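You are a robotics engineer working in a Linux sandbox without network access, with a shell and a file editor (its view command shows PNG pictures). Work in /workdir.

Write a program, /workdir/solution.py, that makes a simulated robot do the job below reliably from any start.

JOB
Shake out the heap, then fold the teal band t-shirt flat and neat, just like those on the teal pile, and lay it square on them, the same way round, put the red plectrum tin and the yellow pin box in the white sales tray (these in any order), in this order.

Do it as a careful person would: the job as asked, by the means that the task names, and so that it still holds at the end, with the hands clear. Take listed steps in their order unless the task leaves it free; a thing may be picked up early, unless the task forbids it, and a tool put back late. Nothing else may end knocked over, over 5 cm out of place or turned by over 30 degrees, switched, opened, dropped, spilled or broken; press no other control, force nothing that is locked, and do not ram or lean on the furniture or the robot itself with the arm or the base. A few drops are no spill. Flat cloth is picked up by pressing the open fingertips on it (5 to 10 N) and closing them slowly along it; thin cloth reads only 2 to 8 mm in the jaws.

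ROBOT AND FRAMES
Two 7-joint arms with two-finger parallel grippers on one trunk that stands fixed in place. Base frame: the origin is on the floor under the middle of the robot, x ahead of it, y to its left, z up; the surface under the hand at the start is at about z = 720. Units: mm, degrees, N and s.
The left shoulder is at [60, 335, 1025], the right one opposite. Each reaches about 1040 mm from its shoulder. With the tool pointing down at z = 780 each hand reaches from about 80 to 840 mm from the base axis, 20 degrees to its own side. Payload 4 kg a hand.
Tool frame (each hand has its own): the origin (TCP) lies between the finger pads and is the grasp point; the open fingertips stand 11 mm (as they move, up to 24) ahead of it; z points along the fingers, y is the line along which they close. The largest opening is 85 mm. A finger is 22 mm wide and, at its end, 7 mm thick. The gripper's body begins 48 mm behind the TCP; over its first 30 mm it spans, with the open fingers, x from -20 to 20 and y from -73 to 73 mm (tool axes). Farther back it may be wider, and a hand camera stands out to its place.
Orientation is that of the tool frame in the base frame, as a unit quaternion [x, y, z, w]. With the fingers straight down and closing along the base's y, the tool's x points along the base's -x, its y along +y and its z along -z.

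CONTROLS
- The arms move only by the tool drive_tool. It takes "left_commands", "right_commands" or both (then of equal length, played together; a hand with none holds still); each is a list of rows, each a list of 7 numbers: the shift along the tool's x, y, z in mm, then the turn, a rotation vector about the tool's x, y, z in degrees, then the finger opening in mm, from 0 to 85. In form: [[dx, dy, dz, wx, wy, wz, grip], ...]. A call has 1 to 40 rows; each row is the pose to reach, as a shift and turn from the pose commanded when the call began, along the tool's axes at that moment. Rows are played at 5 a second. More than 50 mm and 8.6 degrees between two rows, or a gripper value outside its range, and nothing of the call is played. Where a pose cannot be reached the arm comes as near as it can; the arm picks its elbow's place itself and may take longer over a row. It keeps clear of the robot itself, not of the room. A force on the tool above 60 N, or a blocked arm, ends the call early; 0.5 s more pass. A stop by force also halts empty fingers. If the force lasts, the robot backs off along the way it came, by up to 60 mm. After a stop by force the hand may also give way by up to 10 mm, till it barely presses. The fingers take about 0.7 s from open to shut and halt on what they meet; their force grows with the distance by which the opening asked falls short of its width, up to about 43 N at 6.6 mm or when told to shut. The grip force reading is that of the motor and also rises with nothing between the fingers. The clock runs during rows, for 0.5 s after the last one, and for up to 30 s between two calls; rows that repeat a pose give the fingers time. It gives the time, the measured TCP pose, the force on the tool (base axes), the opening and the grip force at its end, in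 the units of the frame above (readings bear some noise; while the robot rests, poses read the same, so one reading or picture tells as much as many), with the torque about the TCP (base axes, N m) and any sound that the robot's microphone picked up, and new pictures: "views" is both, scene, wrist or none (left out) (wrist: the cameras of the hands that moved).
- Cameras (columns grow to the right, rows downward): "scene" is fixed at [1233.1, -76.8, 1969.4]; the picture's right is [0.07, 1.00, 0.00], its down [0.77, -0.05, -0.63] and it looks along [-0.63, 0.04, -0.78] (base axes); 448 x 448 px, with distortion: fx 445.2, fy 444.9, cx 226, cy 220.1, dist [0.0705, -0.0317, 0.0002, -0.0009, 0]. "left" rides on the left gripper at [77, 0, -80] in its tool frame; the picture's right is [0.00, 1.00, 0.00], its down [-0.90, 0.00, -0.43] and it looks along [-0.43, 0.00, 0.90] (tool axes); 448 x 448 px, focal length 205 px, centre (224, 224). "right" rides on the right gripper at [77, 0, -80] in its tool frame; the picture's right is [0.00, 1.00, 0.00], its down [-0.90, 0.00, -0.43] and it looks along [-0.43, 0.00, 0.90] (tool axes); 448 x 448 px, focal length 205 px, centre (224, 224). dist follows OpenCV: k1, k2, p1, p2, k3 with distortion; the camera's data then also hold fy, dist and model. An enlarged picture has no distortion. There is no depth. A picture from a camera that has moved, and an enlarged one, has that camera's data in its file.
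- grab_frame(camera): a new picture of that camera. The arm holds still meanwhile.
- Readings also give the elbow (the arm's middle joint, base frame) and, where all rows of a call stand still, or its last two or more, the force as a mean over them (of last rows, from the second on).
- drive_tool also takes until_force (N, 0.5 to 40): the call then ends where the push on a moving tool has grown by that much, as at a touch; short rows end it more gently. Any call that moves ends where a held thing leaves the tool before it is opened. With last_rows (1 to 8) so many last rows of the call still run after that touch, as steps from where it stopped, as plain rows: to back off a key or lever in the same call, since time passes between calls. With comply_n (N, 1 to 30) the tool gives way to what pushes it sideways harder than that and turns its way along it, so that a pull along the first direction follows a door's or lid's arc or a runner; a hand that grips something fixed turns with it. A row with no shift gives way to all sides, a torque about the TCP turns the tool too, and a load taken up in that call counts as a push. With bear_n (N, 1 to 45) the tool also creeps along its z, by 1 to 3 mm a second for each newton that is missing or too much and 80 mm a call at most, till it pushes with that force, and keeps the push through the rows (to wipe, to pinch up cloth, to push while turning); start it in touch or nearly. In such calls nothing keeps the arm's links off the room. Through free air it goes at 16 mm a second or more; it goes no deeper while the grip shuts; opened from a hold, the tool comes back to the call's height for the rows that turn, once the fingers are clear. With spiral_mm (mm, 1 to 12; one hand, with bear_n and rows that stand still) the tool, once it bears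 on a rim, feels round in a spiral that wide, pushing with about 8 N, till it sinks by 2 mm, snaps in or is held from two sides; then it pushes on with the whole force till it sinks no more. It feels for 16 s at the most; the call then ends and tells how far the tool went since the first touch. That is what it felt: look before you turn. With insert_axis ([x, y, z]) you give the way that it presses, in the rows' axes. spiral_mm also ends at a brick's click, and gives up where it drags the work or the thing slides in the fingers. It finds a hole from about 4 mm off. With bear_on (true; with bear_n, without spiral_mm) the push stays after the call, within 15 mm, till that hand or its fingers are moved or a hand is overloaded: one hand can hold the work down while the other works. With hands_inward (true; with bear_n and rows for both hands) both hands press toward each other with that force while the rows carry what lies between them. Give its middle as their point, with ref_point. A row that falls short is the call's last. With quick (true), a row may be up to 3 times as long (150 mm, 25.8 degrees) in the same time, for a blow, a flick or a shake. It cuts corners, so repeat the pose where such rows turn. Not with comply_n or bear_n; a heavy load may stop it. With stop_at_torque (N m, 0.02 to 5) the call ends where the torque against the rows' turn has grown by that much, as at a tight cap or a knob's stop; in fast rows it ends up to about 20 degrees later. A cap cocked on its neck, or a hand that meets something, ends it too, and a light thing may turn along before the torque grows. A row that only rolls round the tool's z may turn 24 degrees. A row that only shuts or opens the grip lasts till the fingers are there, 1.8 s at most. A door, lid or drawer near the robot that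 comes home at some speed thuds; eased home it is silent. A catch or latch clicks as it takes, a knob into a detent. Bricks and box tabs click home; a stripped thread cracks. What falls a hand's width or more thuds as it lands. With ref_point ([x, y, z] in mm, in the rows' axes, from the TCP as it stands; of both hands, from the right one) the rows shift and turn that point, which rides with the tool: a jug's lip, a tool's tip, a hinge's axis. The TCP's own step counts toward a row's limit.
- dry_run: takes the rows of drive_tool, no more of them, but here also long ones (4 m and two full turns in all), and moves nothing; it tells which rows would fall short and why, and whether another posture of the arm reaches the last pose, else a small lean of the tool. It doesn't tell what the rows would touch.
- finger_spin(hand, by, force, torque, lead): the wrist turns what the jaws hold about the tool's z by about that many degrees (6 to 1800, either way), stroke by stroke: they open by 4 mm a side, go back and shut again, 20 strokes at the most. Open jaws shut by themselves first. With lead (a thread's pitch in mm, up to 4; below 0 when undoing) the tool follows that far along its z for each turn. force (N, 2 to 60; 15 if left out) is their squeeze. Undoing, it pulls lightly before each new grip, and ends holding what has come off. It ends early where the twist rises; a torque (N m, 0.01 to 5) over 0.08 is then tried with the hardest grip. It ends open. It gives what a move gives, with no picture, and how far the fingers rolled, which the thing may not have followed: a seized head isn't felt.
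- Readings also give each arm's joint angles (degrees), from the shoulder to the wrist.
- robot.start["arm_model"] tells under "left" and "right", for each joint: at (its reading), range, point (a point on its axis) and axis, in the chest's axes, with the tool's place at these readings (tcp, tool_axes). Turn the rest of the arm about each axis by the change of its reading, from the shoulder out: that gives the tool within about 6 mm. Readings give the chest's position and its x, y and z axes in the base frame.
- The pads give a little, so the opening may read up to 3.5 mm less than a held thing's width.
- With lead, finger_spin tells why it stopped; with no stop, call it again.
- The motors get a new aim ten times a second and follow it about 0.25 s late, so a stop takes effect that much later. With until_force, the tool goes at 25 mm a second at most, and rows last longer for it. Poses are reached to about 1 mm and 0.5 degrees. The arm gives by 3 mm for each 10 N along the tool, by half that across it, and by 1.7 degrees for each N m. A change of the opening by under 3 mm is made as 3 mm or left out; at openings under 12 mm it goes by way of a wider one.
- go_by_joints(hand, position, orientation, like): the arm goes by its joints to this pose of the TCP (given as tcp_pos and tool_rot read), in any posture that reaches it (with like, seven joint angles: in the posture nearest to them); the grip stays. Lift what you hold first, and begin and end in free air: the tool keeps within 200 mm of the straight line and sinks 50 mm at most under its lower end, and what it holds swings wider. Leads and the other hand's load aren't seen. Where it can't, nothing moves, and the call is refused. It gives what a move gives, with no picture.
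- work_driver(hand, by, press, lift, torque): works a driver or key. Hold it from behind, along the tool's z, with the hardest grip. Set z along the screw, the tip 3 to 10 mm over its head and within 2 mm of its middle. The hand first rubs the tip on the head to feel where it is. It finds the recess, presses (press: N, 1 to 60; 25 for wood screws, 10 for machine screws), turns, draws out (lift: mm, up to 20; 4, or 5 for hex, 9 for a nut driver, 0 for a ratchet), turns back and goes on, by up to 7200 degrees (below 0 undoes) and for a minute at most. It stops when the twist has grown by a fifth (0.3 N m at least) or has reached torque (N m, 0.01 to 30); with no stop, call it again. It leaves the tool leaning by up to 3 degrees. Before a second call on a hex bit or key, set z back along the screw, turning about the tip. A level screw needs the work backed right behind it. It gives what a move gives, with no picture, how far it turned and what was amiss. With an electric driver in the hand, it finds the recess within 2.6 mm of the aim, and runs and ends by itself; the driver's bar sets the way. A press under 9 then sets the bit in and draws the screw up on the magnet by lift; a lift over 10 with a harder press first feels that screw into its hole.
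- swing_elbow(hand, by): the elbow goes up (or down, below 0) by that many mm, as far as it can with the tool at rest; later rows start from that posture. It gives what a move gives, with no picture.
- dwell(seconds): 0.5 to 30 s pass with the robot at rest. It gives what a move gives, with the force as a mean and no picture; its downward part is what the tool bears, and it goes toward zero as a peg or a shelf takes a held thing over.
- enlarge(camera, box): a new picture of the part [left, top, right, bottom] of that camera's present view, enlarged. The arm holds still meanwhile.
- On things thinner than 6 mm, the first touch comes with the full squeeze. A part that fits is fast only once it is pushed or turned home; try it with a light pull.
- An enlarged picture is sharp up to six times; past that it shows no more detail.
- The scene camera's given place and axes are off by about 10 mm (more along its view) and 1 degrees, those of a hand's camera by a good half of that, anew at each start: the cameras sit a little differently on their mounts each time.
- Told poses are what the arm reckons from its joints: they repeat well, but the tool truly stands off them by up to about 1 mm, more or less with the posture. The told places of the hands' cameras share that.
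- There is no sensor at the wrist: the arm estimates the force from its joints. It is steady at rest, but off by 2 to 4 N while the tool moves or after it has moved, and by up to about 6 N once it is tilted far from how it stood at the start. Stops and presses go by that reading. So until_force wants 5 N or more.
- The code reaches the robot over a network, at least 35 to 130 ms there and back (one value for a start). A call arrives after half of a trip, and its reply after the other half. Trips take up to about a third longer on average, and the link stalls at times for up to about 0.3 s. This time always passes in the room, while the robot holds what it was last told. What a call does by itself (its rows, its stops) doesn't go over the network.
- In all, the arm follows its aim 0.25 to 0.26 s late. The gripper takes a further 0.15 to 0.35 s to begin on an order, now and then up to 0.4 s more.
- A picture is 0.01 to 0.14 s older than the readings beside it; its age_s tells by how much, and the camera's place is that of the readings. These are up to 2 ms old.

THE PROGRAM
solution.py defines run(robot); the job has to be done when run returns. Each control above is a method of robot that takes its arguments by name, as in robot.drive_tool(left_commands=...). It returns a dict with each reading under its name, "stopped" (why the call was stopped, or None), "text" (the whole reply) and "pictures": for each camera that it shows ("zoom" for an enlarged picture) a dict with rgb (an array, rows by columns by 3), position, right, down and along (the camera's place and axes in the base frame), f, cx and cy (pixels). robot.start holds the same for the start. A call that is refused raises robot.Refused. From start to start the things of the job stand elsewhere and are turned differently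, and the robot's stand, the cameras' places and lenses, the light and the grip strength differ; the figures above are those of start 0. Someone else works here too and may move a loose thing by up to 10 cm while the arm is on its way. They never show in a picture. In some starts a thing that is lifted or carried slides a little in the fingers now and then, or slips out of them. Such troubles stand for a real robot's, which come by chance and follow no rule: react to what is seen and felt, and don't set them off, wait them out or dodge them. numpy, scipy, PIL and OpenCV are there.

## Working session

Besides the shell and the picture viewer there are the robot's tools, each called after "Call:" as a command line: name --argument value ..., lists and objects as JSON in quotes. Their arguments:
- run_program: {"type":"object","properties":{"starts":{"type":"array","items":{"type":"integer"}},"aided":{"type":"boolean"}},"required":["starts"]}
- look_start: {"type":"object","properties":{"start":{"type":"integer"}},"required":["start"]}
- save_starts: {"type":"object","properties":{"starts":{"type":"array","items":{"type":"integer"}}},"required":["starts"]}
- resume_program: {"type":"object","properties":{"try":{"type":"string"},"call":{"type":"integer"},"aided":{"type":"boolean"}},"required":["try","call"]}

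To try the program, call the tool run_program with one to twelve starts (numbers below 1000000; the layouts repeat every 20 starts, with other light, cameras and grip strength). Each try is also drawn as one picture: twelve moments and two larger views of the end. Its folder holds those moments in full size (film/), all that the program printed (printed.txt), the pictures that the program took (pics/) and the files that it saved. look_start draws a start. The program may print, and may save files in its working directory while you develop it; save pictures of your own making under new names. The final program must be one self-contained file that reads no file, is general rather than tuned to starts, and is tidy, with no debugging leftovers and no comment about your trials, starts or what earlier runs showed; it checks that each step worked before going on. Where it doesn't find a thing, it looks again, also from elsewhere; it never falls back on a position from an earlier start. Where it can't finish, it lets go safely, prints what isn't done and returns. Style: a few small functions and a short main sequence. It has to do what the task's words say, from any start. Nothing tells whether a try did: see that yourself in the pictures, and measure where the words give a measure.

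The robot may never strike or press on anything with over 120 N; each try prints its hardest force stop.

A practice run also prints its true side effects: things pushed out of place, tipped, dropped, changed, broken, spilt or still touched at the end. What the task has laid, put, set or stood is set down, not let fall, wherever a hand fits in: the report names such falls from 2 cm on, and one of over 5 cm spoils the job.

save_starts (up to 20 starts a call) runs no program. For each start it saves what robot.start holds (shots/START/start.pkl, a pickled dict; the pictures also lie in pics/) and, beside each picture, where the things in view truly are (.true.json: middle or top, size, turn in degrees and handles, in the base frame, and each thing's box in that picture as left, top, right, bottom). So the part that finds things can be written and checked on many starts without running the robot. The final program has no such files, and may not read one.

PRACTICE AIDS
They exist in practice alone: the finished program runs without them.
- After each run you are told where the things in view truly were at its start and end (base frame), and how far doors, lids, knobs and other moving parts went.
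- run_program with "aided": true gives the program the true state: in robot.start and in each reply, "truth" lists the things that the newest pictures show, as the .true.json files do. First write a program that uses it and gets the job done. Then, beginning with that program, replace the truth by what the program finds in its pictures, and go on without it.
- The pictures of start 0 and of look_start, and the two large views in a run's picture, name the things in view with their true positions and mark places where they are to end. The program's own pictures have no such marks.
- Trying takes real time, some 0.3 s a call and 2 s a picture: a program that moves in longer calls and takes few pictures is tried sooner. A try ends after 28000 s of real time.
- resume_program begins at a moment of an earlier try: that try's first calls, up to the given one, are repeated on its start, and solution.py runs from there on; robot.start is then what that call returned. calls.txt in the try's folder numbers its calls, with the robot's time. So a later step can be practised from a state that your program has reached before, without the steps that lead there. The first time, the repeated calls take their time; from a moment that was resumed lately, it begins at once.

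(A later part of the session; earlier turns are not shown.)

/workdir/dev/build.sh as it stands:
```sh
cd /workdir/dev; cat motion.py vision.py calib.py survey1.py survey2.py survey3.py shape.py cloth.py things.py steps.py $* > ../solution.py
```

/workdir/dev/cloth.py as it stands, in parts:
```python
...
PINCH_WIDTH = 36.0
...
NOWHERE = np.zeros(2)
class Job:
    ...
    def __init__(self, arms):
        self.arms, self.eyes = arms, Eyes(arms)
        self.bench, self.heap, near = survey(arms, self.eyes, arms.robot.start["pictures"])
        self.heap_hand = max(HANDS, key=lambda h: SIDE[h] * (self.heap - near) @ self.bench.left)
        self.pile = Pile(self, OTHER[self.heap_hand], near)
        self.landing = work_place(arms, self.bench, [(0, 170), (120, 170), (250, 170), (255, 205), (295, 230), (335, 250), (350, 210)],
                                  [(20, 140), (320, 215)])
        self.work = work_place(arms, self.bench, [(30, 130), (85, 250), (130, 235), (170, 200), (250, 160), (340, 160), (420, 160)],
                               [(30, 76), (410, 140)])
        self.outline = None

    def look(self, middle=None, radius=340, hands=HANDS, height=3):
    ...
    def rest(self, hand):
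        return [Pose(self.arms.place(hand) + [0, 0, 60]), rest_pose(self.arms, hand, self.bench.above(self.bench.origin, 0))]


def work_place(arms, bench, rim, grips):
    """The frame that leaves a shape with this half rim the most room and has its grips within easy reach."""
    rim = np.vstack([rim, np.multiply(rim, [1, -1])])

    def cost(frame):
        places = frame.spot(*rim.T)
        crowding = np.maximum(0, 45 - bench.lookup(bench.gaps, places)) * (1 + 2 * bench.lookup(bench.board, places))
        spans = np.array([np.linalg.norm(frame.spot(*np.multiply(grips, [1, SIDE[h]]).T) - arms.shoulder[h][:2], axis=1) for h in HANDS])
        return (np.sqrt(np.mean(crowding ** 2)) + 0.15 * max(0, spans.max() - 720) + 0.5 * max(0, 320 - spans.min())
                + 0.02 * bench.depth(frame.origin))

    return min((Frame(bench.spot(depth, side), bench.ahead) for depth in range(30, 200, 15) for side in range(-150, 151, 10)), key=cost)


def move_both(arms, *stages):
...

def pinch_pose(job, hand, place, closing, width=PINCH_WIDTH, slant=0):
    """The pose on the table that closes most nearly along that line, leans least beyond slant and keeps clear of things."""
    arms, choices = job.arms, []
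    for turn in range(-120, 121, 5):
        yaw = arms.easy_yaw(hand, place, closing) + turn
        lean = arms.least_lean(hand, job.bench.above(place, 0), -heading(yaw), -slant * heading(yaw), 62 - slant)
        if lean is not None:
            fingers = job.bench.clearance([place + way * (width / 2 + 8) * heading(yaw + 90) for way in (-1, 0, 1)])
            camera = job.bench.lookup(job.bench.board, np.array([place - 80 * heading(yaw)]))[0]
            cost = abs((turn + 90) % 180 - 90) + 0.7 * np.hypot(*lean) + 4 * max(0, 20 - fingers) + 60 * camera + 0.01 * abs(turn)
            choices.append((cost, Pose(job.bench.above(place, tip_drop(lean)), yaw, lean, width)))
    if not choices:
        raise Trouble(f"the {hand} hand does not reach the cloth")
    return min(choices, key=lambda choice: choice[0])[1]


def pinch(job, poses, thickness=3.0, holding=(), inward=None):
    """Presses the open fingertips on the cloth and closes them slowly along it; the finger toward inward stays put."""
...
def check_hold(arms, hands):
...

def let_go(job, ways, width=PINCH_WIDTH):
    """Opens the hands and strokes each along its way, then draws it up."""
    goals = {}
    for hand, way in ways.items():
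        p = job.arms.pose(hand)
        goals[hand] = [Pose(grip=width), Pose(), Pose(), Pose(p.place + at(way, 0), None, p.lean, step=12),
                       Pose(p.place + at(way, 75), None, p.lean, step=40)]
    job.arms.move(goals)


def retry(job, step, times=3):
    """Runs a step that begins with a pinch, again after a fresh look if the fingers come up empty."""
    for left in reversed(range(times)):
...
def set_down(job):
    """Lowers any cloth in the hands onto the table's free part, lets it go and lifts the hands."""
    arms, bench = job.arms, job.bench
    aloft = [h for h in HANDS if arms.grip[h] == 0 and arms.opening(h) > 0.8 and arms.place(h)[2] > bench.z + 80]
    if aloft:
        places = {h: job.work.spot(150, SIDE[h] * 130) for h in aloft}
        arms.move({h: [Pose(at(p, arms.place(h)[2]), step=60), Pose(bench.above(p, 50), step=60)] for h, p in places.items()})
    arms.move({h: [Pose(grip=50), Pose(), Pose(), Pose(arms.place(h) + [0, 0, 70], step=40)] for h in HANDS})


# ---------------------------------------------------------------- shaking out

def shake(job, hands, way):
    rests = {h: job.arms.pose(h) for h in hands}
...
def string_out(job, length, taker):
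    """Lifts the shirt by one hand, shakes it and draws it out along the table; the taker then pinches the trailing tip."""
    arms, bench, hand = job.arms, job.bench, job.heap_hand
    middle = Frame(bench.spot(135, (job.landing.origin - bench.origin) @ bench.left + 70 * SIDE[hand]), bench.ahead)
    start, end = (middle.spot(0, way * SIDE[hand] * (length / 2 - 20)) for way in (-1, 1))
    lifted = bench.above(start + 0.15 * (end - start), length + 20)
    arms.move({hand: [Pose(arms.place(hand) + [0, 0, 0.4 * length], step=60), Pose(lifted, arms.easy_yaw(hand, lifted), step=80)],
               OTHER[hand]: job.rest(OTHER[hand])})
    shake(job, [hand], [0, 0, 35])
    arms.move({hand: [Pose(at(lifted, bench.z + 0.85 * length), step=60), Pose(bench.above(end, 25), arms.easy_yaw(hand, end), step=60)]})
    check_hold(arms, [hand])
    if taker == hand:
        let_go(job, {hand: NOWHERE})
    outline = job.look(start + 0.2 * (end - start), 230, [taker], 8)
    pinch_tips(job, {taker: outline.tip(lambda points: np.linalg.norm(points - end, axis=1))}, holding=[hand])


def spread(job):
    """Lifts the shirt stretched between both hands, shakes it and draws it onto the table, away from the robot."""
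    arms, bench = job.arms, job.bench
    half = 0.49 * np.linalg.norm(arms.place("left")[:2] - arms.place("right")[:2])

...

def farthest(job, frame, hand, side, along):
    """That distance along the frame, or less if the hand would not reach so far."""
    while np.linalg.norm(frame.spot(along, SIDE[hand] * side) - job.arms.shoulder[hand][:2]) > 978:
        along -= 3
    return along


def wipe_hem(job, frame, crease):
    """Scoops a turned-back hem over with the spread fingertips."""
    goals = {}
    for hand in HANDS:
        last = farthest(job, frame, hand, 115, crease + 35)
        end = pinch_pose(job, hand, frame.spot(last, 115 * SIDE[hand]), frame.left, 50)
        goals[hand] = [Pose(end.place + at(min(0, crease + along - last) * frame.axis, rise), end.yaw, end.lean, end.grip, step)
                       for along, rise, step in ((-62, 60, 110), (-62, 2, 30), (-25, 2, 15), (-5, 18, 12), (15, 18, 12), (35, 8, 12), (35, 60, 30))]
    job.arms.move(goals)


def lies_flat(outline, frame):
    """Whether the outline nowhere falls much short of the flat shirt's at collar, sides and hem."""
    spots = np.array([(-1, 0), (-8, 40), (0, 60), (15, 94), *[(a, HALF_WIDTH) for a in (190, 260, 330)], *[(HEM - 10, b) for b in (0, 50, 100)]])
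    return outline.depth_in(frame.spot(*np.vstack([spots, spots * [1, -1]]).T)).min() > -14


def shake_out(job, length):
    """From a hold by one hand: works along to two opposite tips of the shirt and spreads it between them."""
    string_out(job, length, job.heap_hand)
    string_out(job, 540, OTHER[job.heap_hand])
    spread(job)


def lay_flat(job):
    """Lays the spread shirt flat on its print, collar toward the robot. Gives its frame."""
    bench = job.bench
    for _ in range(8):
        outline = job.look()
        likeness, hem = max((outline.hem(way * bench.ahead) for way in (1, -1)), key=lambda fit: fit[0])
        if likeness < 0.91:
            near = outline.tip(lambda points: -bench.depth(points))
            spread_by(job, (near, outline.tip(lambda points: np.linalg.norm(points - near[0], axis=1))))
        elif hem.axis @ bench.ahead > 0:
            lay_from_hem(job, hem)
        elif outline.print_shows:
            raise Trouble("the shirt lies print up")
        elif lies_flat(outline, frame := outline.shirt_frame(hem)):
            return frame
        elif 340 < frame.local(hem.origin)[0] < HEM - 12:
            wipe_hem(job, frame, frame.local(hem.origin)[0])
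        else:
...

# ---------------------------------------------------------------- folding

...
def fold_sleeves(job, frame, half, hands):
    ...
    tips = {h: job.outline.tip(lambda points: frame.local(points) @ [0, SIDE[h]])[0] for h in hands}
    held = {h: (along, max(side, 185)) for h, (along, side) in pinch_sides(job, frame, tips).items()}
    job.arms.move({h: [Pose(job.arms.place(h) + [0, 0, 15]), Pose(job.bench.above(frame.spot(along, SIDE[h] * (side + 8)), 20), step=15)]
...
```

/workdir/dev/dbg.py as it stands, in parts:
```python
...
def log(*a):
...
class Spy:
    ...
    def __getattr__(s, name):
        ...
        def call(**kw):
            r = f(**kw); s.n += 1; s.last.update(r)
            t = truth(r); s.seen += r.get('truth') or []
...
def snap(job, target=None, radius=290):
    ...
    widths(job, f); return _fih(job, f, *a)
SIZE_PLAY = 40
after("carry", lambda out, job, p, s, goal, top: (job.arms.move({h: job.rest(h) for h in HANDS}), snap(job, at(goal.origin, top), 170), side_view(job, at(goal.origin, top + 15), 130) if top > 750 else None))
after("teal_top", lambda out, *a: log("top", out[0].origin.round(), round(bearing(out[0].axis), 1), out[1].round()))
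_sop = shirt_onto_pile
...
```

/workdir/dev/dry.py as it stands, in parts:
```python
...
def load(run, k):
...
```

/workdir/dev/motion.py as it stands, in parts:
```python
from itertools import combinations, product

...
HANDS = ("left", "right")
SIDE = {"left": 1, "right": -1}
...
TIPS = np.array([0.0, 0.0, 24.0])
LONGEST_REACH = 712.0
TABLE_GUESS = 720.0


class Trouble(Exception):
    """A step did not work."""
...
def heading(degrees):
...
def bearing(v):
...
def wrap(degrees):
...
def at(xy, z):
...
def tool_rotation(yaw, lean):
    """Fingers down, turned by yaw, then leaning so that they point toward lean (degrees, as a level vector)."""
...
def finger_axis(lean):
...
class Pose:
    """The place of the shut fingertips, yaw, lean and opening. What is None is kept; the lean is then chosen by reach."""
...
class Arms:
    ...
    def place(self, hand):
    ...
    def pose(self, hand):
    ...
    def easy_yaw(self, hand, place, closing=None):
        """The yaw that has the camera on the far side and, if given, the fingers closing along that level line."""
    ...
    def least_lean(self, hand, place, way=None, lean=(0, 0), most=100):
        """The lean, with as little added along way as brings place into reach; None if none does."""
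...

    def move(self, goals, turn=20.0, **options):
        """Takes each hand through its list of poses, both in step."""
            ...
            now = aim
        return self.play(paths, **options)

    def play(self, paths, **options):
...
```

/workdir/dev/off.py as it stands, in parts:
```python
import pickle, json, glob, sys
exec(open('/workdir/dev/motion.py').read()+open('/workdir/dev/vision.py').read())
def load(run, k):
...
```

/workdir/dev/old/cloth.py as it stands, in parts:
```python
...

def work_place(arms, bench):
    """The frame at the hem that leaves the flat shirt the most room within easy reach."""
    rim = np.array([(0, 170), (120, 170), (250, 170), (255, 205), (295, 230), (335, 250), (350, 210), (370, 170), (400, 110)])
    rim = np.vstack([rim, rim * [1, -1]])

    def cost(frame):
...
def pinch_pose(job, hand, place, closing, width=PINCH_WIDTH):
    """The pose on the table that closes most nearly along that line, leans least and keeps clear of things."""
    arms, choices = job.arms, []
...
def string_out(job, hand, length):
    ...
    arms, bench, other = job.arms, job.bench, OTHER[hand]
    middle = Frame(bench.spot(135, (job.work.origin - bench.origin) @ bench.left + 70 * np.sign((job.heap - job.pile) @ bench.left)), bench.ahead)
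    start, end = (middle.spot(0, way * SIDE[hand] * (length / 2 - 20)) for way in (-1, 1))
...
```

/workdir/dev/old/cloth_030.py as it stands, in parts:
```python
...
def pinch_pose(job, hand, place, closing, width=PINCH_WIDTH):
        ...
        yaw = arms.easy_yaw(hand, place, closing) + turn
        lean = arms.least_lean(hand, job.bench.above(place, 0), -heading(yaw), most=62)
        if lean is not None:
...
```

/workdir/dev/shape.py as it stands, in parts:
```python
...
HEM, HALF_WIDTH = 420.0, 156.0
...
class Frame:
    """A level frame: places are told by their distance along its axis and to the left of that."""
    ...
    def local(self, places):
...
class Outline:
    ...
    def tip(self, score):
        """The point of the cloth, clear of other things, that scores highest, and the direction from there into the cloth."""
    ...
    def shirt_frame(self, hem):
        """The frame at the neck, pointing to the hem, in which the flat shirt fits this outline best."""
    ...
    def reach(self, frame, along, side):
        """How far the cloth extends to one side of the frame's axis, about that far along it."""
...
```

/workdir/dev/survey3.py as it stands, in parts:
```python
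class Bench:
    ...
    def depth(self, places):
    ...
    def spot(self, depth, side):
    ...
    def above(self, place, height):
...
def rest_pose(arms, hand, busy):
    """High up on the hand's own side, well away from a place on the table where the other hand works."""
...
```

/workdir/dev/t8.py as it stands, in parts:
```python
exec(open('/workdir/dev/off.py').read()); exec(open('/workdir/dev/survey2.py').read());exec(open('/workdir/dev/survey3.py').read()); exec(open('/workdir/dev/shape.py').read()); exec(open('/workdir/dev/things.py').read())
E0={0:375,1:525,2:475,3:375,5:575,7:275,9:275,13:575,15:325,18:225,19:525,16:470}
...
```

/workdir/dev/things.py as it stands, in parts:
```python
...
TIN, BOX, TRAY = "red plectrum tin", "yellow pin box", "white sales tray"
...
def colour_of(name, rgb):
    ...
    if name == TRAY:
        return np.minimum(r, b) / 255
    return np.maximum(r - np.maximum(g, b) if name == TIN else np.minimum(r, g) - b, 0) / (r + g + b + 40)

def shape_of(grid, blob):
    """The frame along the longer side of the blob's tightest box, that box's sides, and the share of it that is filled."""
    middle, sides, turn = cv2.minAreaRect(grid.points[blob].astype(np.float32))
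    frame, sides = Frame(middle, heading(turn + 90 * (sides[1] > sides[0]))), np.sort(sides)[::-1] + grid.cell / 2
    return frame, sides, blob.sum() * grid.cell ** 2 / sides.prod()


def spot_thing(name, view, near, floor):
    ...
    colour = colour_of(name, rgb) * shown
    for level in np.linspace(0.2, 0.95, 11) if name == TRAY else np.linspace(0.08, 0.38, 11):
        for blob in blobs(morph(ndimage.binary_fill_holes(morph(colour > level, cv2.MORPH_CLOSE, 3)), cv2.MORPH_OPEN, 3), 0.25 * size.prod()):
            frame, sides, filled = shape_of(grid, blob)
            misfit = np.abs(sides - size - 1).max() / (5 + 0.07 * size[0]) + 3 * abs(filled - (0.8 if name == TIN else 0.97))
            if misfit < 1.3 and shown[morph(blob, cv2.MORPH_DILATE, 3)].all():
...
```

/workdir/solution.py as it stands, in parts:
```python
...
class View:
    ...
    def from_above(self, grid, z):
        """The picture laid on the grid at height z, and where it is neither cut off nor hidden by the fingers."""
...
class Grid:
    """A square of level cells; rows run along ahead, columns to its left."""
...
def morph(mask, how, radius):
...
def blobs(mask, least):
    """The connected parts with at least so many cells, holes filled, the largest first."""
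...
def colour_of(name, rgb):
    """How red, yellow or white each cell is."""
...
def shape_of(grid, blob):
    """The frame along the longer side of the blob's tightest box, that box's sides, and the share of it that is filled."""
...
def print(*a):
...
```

View /workdir/v/a.png

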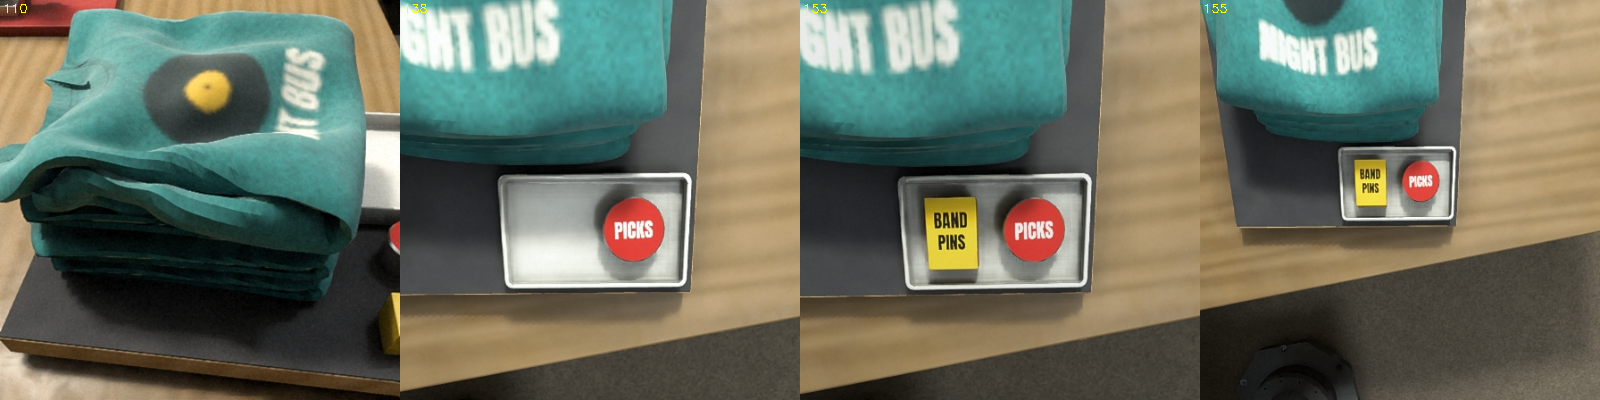

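```bash
cd /workdir && cat dev/t10.py dev/t9.py && sh dev/build.sh && python dev/t10.py '03[35]*' 2>&1 | tail -20
python - <<'E'
import re
s=open('/workdir/dev/things.py').read()
s=s.replace("return np.minimum(r, b) / 255","return (np.minimum(r, b) - 0.7 * np.abs(r - b)) / 255")
s=s.replace("np.linspace(0.2, 0.95, 11) if name == TRAY","np.linspace(0.15, 0.9, 16) if name == TRAY")
open('/workdir/dev/things.py','w').write(s)
E
sh dev/build.sh && python dev/t10.py '03[35]*' 2>&1 | tail -20
```

```text
import sys, glob, numpy as np
sys.path[:0]=['/workdir','/workdir/dev']; import solution as S; from t9 import load
bad=0;n=0;errs=[]
for pat in sys.argv[1:]:
 for f in sorted(glob.glob(f'/workdir/runs/{pat}/pic*.pkl')):
  v=load(f)
  if 'find_thing' not in v.who or not v.all: continue
  for t in v.all:
    if t['name'] in S.SIZES:
      c=np.array(t['centre']); px=v.pixels(c); m=S.SIZES[t['name']][0]*v.focal/np.linalg.norm(c-v.origin)*.6+5
      if (px<m).any() or (px>448-m).any(): continue
      fr=S.spot_thing(t['name'],v,c[:2]+[10,-10],748.); n+=1
      if fr is None or np.linalg.norm(fr.origin-c[:2])>6: bad+=1; print(f[14:],t['name'],None if fr is None else (fr.origin-c[:2]).round())
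      else: errs.append(np.linalg.norm(fr.origin-c[:2]))
print(n,bad,np.mean(errs),np.max(errs))
import sys, pickle, glob, numpy as np, cv2
sys.path[:0]=['/workdir']; import solution as S
from scipy.spatial.transform import Rotation
from scipy import ndimage
def load(f):
    p,t=pickle.load(open(f,'rb')); v=S.View(p,p['hand'],Rotation.from_quat(p['tool'] or [0,0,0,1]),p['mount'] if p.get('mount') is not None else np.zeros(6)); v.all=p['all']; v.who=p['who']; return v
if __name__=='__main__':
  v=load('/workdir/runs/033_start9/pic168.pkl'); name=S.BOX; near=np.array([419,-811.])
  grid=S.Grid(near,240,cell=1); rgb,shown=v.from_above(grid,748+22); col=S.colour_of(name,rgb)*shown; size=np.array(S.SIZES[name][:2])
  print(rgb[231,268], col[231,268])
  for level in np.linspace(.2,.4,9):
    for blob in S.blobs(S.morph(ndimage.binary_fill_holes(S.morph(col>level,cv2.MORPH_CLOSE,3)),cv2.MORPH_OPEN,3),.25*size.prod()):
        f,sides,filled=S.shape_of(grid,blob); print(round(level,2),f.origin.round(),sides.round(),round(filled,2))
  cv2.imwrite('/workdir/v/a.png',np.hstack([rgb[140:340,140:340,::-1],np.dstack([np.clip(col*600,0,255).astype('u1')]*3)[140:340,140:340]]).repeat(2,0).repeat(2,1))
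033_start2/pic114.pkl white sales tray None
033_start2/pic116.pkl white sales tray None
033_start2/pic118.pkl white sales tray None
033_start2/pic120.pkl white sales tray None
033_start2/pic122.pkl white sales tray None
033_start9/pic155.pkl red plectrum tin None
035_start2/pic153.pkl white sales tray None
035_start2/pic155.pkl white sales tray None
035_start2/pic157.pkl white sales tray None
035_start2/pic159.pkl white sales tray None
035_start2/pic161.pkl white sales tray None
035_start7/pic056.pkl white sales tray None
035_start7/pic084.pkl white sales tray None
035_start7/pic088.pkl white sales tray None
304 14 1.248334006662343 3.605551275463989
033_start2/pic114.pkl white sales tray None
033_start2/pic116.pkl white sales tray None
033_start2/pic118.pkl white sales tray None
033_start2/pic120.pkl white sales tray None
033_start2/pic122.pkl white sales tray None
033_start9/pic155.pkl red plectrum tin None
033_start9/pic176.pkl white sales tray None
035_start2/pic153.pkl white sales tray None
035_start7/pic056.pkl white sales tray None
304 9 1.2479867719980025 3.605551275463989
```

```bash
cd /workdir && cat > /tmp/t.py <<'E'
import sys; sys.path[:0]=['/workdir','/workdir/dev']
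import solution as S, numpy as np, cv2; from t9 import load; from scipy import ndimage
rows=[]
for f in ['035_start2/pic153','033_start9/pic176','035_start7/pic056','033_start2/pic114']:
    v=load(f'/workdir/runs/{f}.pkl'); c=np.array([t for t in v.all if t['name']==S.TRAY][0]['centre'][:2])
    grid=S.Grid(c,100,cell=1); rgb,shown=v.from_above(grid,748+16); col=S.colour_of(S.TRAY,rgb)*shown
    for level in np.linspace(.15,.9,16):
        for blob in S.blobs(S.morph(ndimage.binary_fill_holes(S.morph(col>level,cv2.MORPH_CLOSE,3)),cv2.MORPH_OPEN,3),2400):
            fr,sides,filled=S.shape_of(grid,blob); print(f,round(level,2),(fr.origin-c).round(),sides.round(),round(filled,2),shown[S.morph(blob,cv2.MORPH_DILATE,3)].all())
    rows.append(np.vstack([rgb[...,::-1],np.dstack([np.clip(col*255,0,255).astype('u1')]*3)]))
cv2.imwrite('/workdir/v/a.png',np.hstack(rows).repeat(2,0).repeat(2,1))
E
python /tmp/t.py
```

```text
035_start2/pic153 0.15 [-0. -0.] [199. 199.] 0.69 True
035_start2/pic153 0.2 [ 6. -0.] [200. 186.] 0.57 True
035_start2/pic153 0.25 [ 7. -0.] [200. 184.] 0.43 True
035_start2/pic153 0.3 [ 36. -16.] [158. 145.] 0.52 True
035_start2/pic153 0.35 [ -5. -24.] [85. 77.] 0.91 True
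035_start2/pic153 0.4 [ -5. -25.] [82. 76.] 0.53 True
035_start2/pic153 0.45 [ -6. -25.] [81. 76.] 0.5 True
033_start9/pic176 0.15 [-0. -0.] [200. 200.] 0.99 False
033_start9/pic176 0.2 [-0. -0.] [200. 200.] 0.8 False
033_start9/pic176 0.25 [-0. -0.] [200. 200.] 0.78 False
033_start9/pic176 0.3 [-10.  -0.] [199. 181.] 0.77 False
033_start9/pic176 0.35 [-11.  -0.] [199. 179.] 0.65 False
033_start9/pic176 0.4 [-39. -25.] [167. 156.] 0.63 False
033_start9/pic176 0.45 [  6. -25.] [94. 84.] 0.82 True
033_start9/pic176 0.45 [-76. -50.] [100.  48.] 0.61 False
033_start9/pic176 0.5 [  7. -25.] [84. 80.] 0.92 True
033_start9/pic176 0.55 [  7. -26.] [81. 79.] 0.95 True
033_start9/pic176 0.6 [  7. -26.] [80. 79.] 0.96 True
033_start9/pic176 0.65 [  8. -26.] [79. 79.] 0.95 True
035_start7/pic056 0.15 [-1. 14.] [199. 170.] 0.75 False
035_start7/pic056 0.2 [-1. 14.] [199. 170.] 0.67 False
035_start7/pic056 0.25 [5. 6.] [188. 153.] 0.56 False
035_start7/pic056 0.3 [ 0. -0.] [131.  77.] 0.97 False
035_start7/pic056 0.35 [0. 0.] [130.  76.] 0.98 False
035_start7/pic056 0.4 [0. 0.] [130.  76.] 0.98 False
035_start7/pic056 0.45 [-0.  0.] [130.  75.] 0.98 False
035_start7/pic056 0.5 [0. 0.] [130.  75.] 0.98 False
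035_start7/pic056 0.55 [0. 0.] [129.  75.] 0.97 False
035_start7/pic056 0.6 [0. 0.] [129.  75.] 0.97 False
035_start7/pic056 0.65 [0. 0.] [128.  74.] 0.95 False
035_start7/pic056 0.7 [0. 0.] [128.  74.] 0.91 False
035_start7/pic056 0.75 [0. 6.] [117.  54.] 0.9 True
035_start7/pic056 0.8 [-0.  6.] [115.  50.] 0.83 True
035_start7/pic056 0.85 [-0.  5.] [96. 44.] 0.77 True
033_start2/pic114 0.15 [-0. -0.] [200. 200.] 0.67 True
033_start2/pic114 0.2 [ -0. -20.] [200. 160.] 0.68 True
033_start2/pic114 0.25 [  2. -20.] [194. 160.] 0.58 True
033_start2/pic114 0.3 [ 34. -28.] [166. 113.] 0.5 True
033_start2/pic114 0.35 [ -1. -12.] [110.  77.] 0.72 True
033_start2/pic114 0.4 [ -4. -24.] [85. 76.] 0.87 True
033_start2/pic114 0.45 [ -4. -26.] [79. 76.] 0.91 True
033_start2/pic114 0.5 [ -4. -27.] [77. 76.] 0.86 True
033_start2/pic114 0.55 [ -9. -26.] [77. 65.] 0.87 True
```

View /workdir/v/a.png

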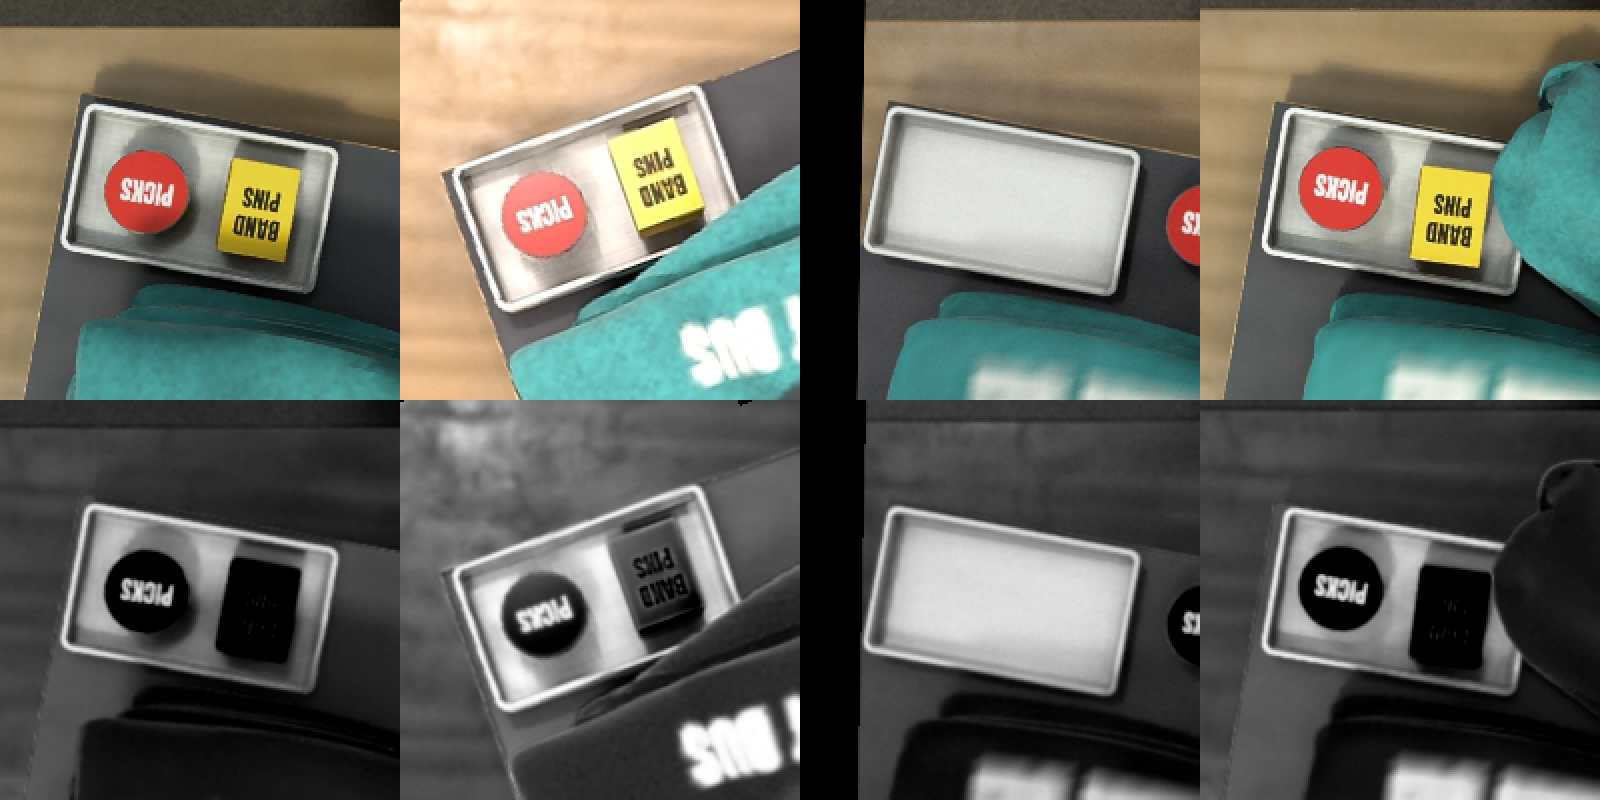

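```bash
cd /workdir && python - <<'E'
s=open('/workdir/dev/things.py').read()
s=s.replace('''def shape_of(grid, blob):
    """The frame along the longer side of the blob's tightest box, that box's sides, and the share of it that is filled."""
    middle, sides, turn = cv2.minAreaRect(grid.points[blob].astype(np.float32))
    frame, sides = Frame(middle, heading(turn + 90 * (sides[1] > sides[0]))), np.sort(sides)[::-1] + grid.cell / 2
    return frame, sides, blob.sum() * grid.cell ** 2 / sides.prod()
''','''def shape_of(points):
    """The frame along the longer side of the points' tightest box, that box's sides, and the share of it that their hull fills."""
    hull = cv2.convexHull(points.astype(np.float32))
    middle, sides, turn = cv2.minAreaRect(hull)
    return Frame(middle, heading(turn + 90 * (sides[1] > sides[0]))), np.sort(sides)[::-1], cv2.contourArea(hull) / np.prod(sides)
''')
s=s.replace('''        for blob in blobs(morph(ndimage.binary_fill_holes(morph(colour > level, cv2.MORPH_CLOSE, 3)), cv2.MORPH_OPEN, 3), 0.25 * size.prod()):
            frame, sides, filled = shape_of(grid, blob)
            misfit = np.abs(sides - size - 1).max()''','''        mask = ndimage.binary_fill_holes(morph(colour > level, cv2.MORPH_CLOSE, 3))
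        for blob in blobs(morph(mask, cv2.MORPH_OPEN, 0 if name == TRAY else 3), 0.25 * size.prod()):
            frame, sides, filled = shape_of(grid.points[blob])
            misfit = np.abs(sides - size - 0.5).max()''')
open('/workdir/dev/things.py','w').write(s)
E
sh dev/build.sh && python dev/t10.py '0[23]*' 2>&1 | tail -20
```

```text
022_start5/pic144.pkl red plectrum tin None
022_start9/pic039.pkl white sales tray None
022_start9/pic043.pkl white sales tray [-5. -4.]
033_start9/pic155.pkl red plectrum tin None
035_start7/pic056.pkl white sales tray None
430 5 1.3007585916202447 4.301162633521313
```

```bash
cd /workdir && ls runs/035_start2 | grep -v pkl; python - <<'E'
import pickle
for r,ks in (('035_start2',(57,82,91,113)),('033_start0',()),):
  for k in ks:
    p,t=pickle.load(open(f'/workdir/runs/{r}/pic{k:03d}.pkl','rb')); print(k,{a:b for a,b in t.items() if a not in('name',)})
p,t=pickle.load(open(f'/workdir/runs/035_start2/pic113.pkl','rb'))
for x in p['all']:
    if 'folded teal' in x['name']: print(x)
E
```

```text
calls.txt
film
film.png
log.txt
pics
printed.txt
solution.py
57 {'centre': [682.0, 2.0, 724.0], 'corners': [[904.0, -150.0, 733.0], [914.0, 136.0, 727.0], [553.0, 216.0, 726.0], [544.0, -199.0, 724.0]], 'top_z': 746.0, 'own_corners': [[900.0, 132.0, 740.0], [897.0, -146.0, 739.0], [551.0, -167.0, 737.0], [547.0, 184.0, 734.0]], 'lies_open': 0.95, 'neck': [485.0, 3.0, 722.0]}
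82 {'centre': [690.0, 0.0, 729.0], 'corners': [[919.0, -85.0, 727.0], [917.0, 84.0, 732.0], [500.0, 84.0, 729.0], [508.0, -91.0, 727.0]], 'top_z': 757.0, 'own_corners': [[870.0, 22.0, 728.0], [883.0, -32.0, 732.0], [569.0, 27.0, 732.0], [567.0, -41.0, 731.0]], 'lies_open': 0.51, 'neck': [496.0, -3.0, 722.0]}
91 {'centre': [725.0, 1.0, 734.0], 'corners': [[831.0, -85.0, 741.0], [832.0, 85.0, 733.0], [626.0, 96.0, 736.0], [636.0, -98.0, 736.0]], 'top_z': 762.0, 'own_corners': [[764.0, 36.0, 726.0], [794.0, -27.0, 726.0], [768.0, 25.0, 726.0], [769.0, -38.0, 749.0]], 'lies_open': 0.28, 'neck': [829.0, 4.0, 722.0]}
113 {'centre': [731.0, -354.0, 824.0], 'corners': [[847.0, -279.0, 816.0], [655.0, -243.0, 822.0], [627.0, -436.0, 828.0], [819.0, -461.0, 829.0]], 'top_z': 844.0, 'own_corners': [[788.0, -331.0, 820.0], [790.0, -397.0, 816.0], [778.0, -343.0, 816.0], [765.0, -396.0, 835.0]], 'lies_open': 0.28, 'neck': [836.0, -363.0, 812.0]}
{'name': 'folded teal t-shirt', 'centre': [739.0, -359.0, 800.0], 'size': [189.0, 229.0, 21.0], 'yaw': -99.0, 'tilt': 0, 'foot_top_z': [790.0, 810.0]}
{'name': 'folded teal t-shirt', 'centre': [745.0, -360.0, 779.0], 'size': [189.0, 229.0, 21.0], 'yaw': -98.0, 'tilt': 0, 'foot_top_z': [766.0, 791.0]}
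{'name': 'folded teal t-shirt', 'centre': [739.0, -366.0, 758.0], 'size': [189.0, 229.0, 21.0], 'yaw': -100.0, 'tilt': 0, 'foot_top_z': [746.0, 770.0]}
```

```bash
cd /workdir && cp -r dev/cloth.py dev/old/cloth_035.py && cp dev/motion.py dev/old/motion_035.py && cp dev/steps.py dev/old/steps_035.py && python - <<'E'
def sub(path, pairs):
    s=open(path).read()
    for a,b in pairs:
        if isinstance(a,tuple):
            i=s.index(a[0]); j=s.index(a[1],i) if a[1] else len(s); s=s[:i]+b+s[j:]
        else:
            assert a in s,a; s=s.replace(a,b)
    open(path,'w').write(s)
open('/workdir/dev/ed.py','w').write('''def sub(path, *pairs):
    path = '/workdir/dev/' + path; s=open(path).read()
    for a,b in pairs:
        if isinstance(a,tuple):
            i=s.index(a[0]); j=s.index(a[1],i) if a[1] else len(s); s=s[:i]+b+s[j:]
        else:
            assert a in s,a; s=s.replace(a,b)
    open(path,'w').write(s)
''')
sub('/workdir/dev/motion.py',[
("TABLE_GUESS = 720.0\n","TABLE_GUESS = 720.0\nEASY_POSTURE = [0, 20, 0, 80, 0, 80, 0]\n"),
(("        return self.play(paths, **options)\n",None),'''        self.play(paths, quick=True)
        self.arrive(now)

    def arrive(self, ends):
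        """Where hands are off their end poses, lets them come to rest and then makes up for the remainder."""
        def gap():
            return max(np.linalg.norm(self.place(h) - end.place) for h, end in ends.items())

        if gap() > 8:
            self.play({h: [self.pose(h)] for h in ends}, quick=True)
        if 8 < gap() < 60:
            self.play({h: [end] for h, end in ends.items()}, quick=True)
        if gap() > 15:
            raise Trouble(f"a hand stopped {gap():.0f} mm short")

    def play(self, paths, **options):
        for first in range(0, max(map(len, paths.values())), 40):
            rows = {}
            for hand, path in paths.items():
                back, origin = self.rotation(hand).inv(), self.reading[hand + "_tcp_pos"]
                part = path[first:first + 40]
                rows[hand + "_commands"] = [[*back.apply(p.place - TIPS[2] * finger_axis(p.lean) - origin).tolist(),
                                             *(back * tool_rotation(p.yaw, p.lean)).as_rotvec(degrees=True).tolist(),
                                             float(p.grip)] for p in part]
                self.grip[hand] = part[-1].grip
            reply = self.call("drive_tool", views="none", **rows, **options)
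            if reply["stopped"] and "until_force" not in options:
                raise Trouble(reply["stopped"])
        return reply

    def call(self, control, **arguments):
        try:
            reply = getattr(self.robot, control)(**arguments)
        except self.robot.Refused as refusal:
            raise Trouble(f"the robot refused: {refusal}") from refusal
        self.reading.update(reply)
        return reply

    def twisted(self, hand):
        joints = self.reading[hand + "_joint angles"]
        return max(abs(joints[k]) for k in (0, 2, 4)) > 105 or min(joints[1], joints[5]) < -25

    def untwist(self, hand, pose):
        """Goes to the pose by the joints, into an easy posture."""
        rotation = tool_rotation(pose.yaw, self.least_lean(hand, pose.place))
        self.call("go_by_joints", hand=hand, position=(pose.place - rotation.apply(TIPS)).tolist(),
                  orientation=rotation.as_quat().tolist(), like=EASY_POSTURE)
'''),
("def move(self, goals, turn=20.0, **options):","def move(self, goals, turn=20.0):"),
("from itertools import","from contextlib import suppress\nfrom itertools import"),
])
sub('/workdir/dev/cloth.py',[
(("        self.landing = work_place","        self.outline = None"),"        self.work = work_place(arms, self.bench)\n"),
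('''rest_pose(self.arms, hand, self.bench.above(self.bench.origin, 0))]
''','''rest_pose(self.arms, hand, self.bench.above(self.bench.origin, 0))]

    def ease(self, hands):
        """Brings those of these empty hands whose arms have wound themselves up to rest in an easy posture."""
        if twisted := [h for h in hands if self.arms.twisted(h)]:
            with suppress(Trouble):
                self.arms.move({h: self.rest(h) for h in hands})
            for hand in twisted:
                with suppress(Trouble):
                    self.arms.untwist(hand, self.rest(hand)[-1])
'''),
('''def work_place(arms, bench, rim, grips):
    """The frame that leaves a shape with this half rim the most room and has its grips within easy reach."""
    rim = np.vstack([rim, np.multiply(rim, [1, -1])])
''','''def work_place(arms, bench):
    """The frame that leaves the flat shirt the most room and has its ends within easy reach."""
    rim = np.array([(30, 130), (85, 250), (130, 235), (170, 200), (250, 160), (340, 160), (420, 160)])
    rim, grips = np.vstack([rim, rim * [1, -1]]), np.array([(30, 76), (410, 140)])
'''),
("np.multiply(grips, [1, SIDE[h]]).T","(grips * [1, SIDE[h]]).T"),
("width=PINCH_WIDTH, slant=0):","width=PINCH_WIDTH):"),
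("leans least beyond slant and","leans least and"),
("-heading(yaw), -slant * heading(yaw), 62 - slant)","-heading(yaw), most=62)"),
("    job.arms.move(goals)\n\n\ndef retry","    job.arms.move(goals)\n    job.ease(ways)\n\n\ndef retry"),
(("    if aloft:\n","\n\n# ---------------------------------------------------------------- shaking"),'''    with suppress(Trouble):
        if aloft:
            places = {h: job.work.spot(150, SIDE[h] * 130) for h in aloft}
            arms.move({h: [Pose(at(p, arms.place(h)[2]), step=60), Pose(bench.above(p, 50), step=60)] for h, p in places.items()})
    with suppress(Trouble):
        arms.move({h: [Pose(grip=50), Pose(), Pose(), Pose(arms.place(h) + [0, 0, 70], step=40)] for h in HANDS})
    job.ease(HANDS)
'''),
("job.landing.origin - bench.origin","job.work.origin - bench.origin"),
(("def spread(job):","def lies_flat"),'''def farthest(job, frame, hand, side, along):
    """That distance along the frame, or less if the hand would not reach so far."""
    while np.linalg.norm(frame.spot(along, SIDE[hand] * side) - job.arms.shoulder[hand][:2]) > 978:
        along -= 3
    return along


def spread(job):
    """Lifts the shirt stretched between both hands, shakes it and draws it onto the table, toward the robot."""
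    arms, bench, work = job.arms, job.bench, job.work
    half = 0.49 * np.linalg.norm(arms.place("left")[:2] - arms.place("right")[:2])
    near, far = max(40, 320 - work.origin @ work.axis), min(farthest(job, work, h, half, 455) for h in HANDS)

    def both(along, height):
        places = {h: bench.above(work.spot(along, SIDE[h] * half), height) for h in HANDS}
        return {h: Pose(p, arms.easy_yaw(h, p, bench.left), -15 * SIDE[h] * bench.left, step=60) for h, p in places.items()}

    move_both(arms, {h: Pose(arms.place(h) + [0, 0, 150], step=50) for h in HANDS}, both(150, 400))
    shake(job, HANDS, at(45 * bench.ahead, 0))
    move_both(arms, both(far, 370), both(far, 330), both(near, 60))
    check_hold(arms, HANDS)
    let_go(job, {h: NOWHERE for h in HANDS})


def lay_from_hem(job, hem):
    """Lifts the shirt by the corners of its hem, shakes it and draws it onto the table again, over the near edge."""
    arms, bench, work, poses = job.arms, job.bench, job.work, {}
    for hand in HANDS:
        corner, _ = job.outline.tip(lambda points: hem.local(points) @ [-1, -SIDE[hand]] - 1000 * (hem.local(points)[:, 0] > 120))
        poses[hand] = pinch_pose(job, hand, corner + 15 * hem.axis + 16 * SIDE[hand] * hem.left, hem.left)
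    pinch(job, poses)
    line = arms.place("left")[:2] - arms.place("right")[:2]
    half, turn = np.linalg.norm(line) / 2 + 3, wrap(bearing(work.left) - bearing(line))
    edge = -bench.depth(work.origin)
    near, far = max(edge - 60, 265 - work.origin @ work.axis), min(farthest(job, work, h, half, HEM - 12) for h in HANDS)
    low = 240 if near < edge - 20 else 400

    def both(along, height, step=60):
        return {h: Pose(bench.above(work.spot(along, SIDE[h] * half), height), poses[h].yaw + turn, step=step) for h in HANDS}

    move_both(arms, {h: Pose(arms.place(h) + at(60 * hem.axis, 120), step=50) for h in HANDS}, both(120, 480))
    shake(job, HANDS, [0, 0, 30])
    move_both(arms, both(near, 480, 40), *[both(near, 480)] * 2, both(near, low, 50), both(near + 180, 0.55 * low, 40),
              both(far - 60, 50, 40), both(far, 18, 25))
    check_hold(arms, HANDS)
    let_go(job, {h: NOWHERE for h in HANDS})


'''),
(("def lay_flat(job):","# ---------------------------------------------------------------- folding"),'''def lay_flat(job):
    """Lays the spread shirt flat on its print, collar toward the robot. Gives its frame."""
    for lays_left in (2, 1, 0):
        outline = job.look()
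        likeness, hem = outline.hem(-job.bench.ahead)
        if likeness < 0.91:
            raise Trouble("the hem does not lie open")
        if lies_flat(outline, frame := outline.shirt_frame(hem)):
            if outline.print_shows:
                raise Trouble("the shirt lies print up")
            return frame
        if lays_left:
            lay_from_hem(job, hem)
    raise Trouble("the shirt would not lie flat")


'''),
("max(side, 185)","max(side, 160)"),
])
E
grep -n "landing" dev/*.py | grep -v "^dev/e[0-9]\|old"; grep -n "\.move(.*until\|\.move(.*bear\|\.play(" dev/cloth.py dev/steps.py dev/survey*.py
```

```text
dev/dbg.py:73:    log("table", round(job.bench.z, 1), job.bench.origin.round(), round(bearing(job.bench.ahead), 1), "landing", job.landing.origin.round(), "work", job.work.origin.round(),
dev/dry.py:54:            state['k'] += 1; poly = F.spot(*S.SHIRT.T) if state['k'] > 1 else job.landing.spot(*(S.SHIRT * [-.85, 1] + [370, 0]).T)
dev/dry.py:65:        S.run(R); j = jobs[-1]; print(n, 'done t', round(R.t), 'work', j.work.origin.round(), 'depth', j.bench.depth(j.work.origin).round(), 'landing', j.landing.origin.round(), 'shift', S.board_shift(j).round())
dev/maps.py:8:    for k,c in (('work',(0,255,0)),('landing',(0,150,255))):
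dev/cloth.py:85:        reply = arms.play({h: [arms.pose(h)] * 3 for h in poses}, **press)
dev/cloth.py:97:    arms.play(paths, **press)
dev/steps.py:48:    return arms.play({hand: [Pose(spot, p.yaw, p.lean, p.grip) for spot in spots]}, until_force=force)["stopped"]
dev/survey3.py:42:    if not arms.play({hand: path}, until_force=7)["stopped"]:
```

```bash
cd /workdir && python - <<'E'
import sys; sys.path.insert(0,'dev'); from ed import sub
sub('dbg.py',(' "landing", job.landing.origin.round(),',''),("SIZE_PLAY = 40\n","SIZE_PLAY = 40\nafter('shake', lambda out, job, hands, way: snap(job, job.bench.above(job.work.spot(130, 0), 220), 330) if len(hands) > 1 else None)\n"),
('''            r = f(**kw); s.n += 1;''','''            try: r = f(**kw)
            except s.Refused as e: log("REFUSED", name, e); raise
            s.n += 1;'''))
sub('dry.py',("job.landing.spot(*(S.SHIRT * [-.85, 1] + [370, 0]).T)","F.spot(*(S.SHIRT * [.8, 1] + [50, 0]).T)"),(" 'landing', j.landing.origin.round(),",""))
sub('maps.py',(",('landing',(0,150,255)))",",)"))
E
sh dev/build.sh && python dev/dry.py 0 1 2 3 4 5 7 9 13 15 18 19 2>&1 | grep -v "^    [ry]"
```

```text
The folded shirt measures 211 x 182 mm, those on the pile 212 x 185 mm.
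0 done t 202 work [404. -24.] depth 30.0 shift [0. 0.]
The folded shirt measures 212 x 182 mm, those on the pile 212 x 185 mm.
1 done t 231 work [549.   3.] depth 30.0 shift [-31. 177.]
The folded shirt measures 212 x 182 mm, those on the pile 212 x 185 mm.
2 done t 229 work [494.  13.] depth 30.0 shift [-27. 137.]
The folded shirt measures 211 x 182 mm, those on the pile 212 x 185 mm.
3 done t 202 work [404.  67.] depth 30.0 shift [0. 0.]
Traceback (most recent call last):
  File "/workdir/dev/dry.py", line 21, in <module>
    R = F2(n); R.held = 0; V = {k: load(f'006_start{n}', k) for k in (7, 9, 17, 18, 19, 20)}
                                   ~~~~^^^^^^^^^^^^^^^^^^^^
  File "/workdir/dev/dry.py", line 7, in load
    p, t = pickle.load(open(f'/workdir/runs/{run}/pic{k:03d}.pkl', 'rb'))
                       ~~~~^^^^^^^^^^^^^^^^^^^^^^^^^^^^^^^^^^^^^^^^^^^^^
FileNotFoundError: [Errno 2] No such file or directory: '/workdir/runs/006_start4/pic007.pkl'
```

```bash
cd /workdir && python dev/dry.py 5 7 9 13 15 18 19 2>&1 | grep -v "^    [ry]\|folded shirt"; sh dev/build.sh dbg.py
```

```text
5 done t 234 work [595.  14.] depth 30.0 shift [-65. 200.]
7 done t 200 work [315. 100.] depth 30.0 shift [0. 0.]
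9 done t 232 work [ 351. -265.] depth 75.0 shift [-50. 141.]
13 done t 226 work [601.  -8.] depth 30.0 shift [-41. 113.]
15 done t 202 work [350. 101.] depth 30.0 shift [0. 0.]
18 done t 204 work [341. 186.] depth 120.0 shift [0. 0.]
19 done t 231 work [556. -34.] depth 30.0 shift [-58. 160.]
```

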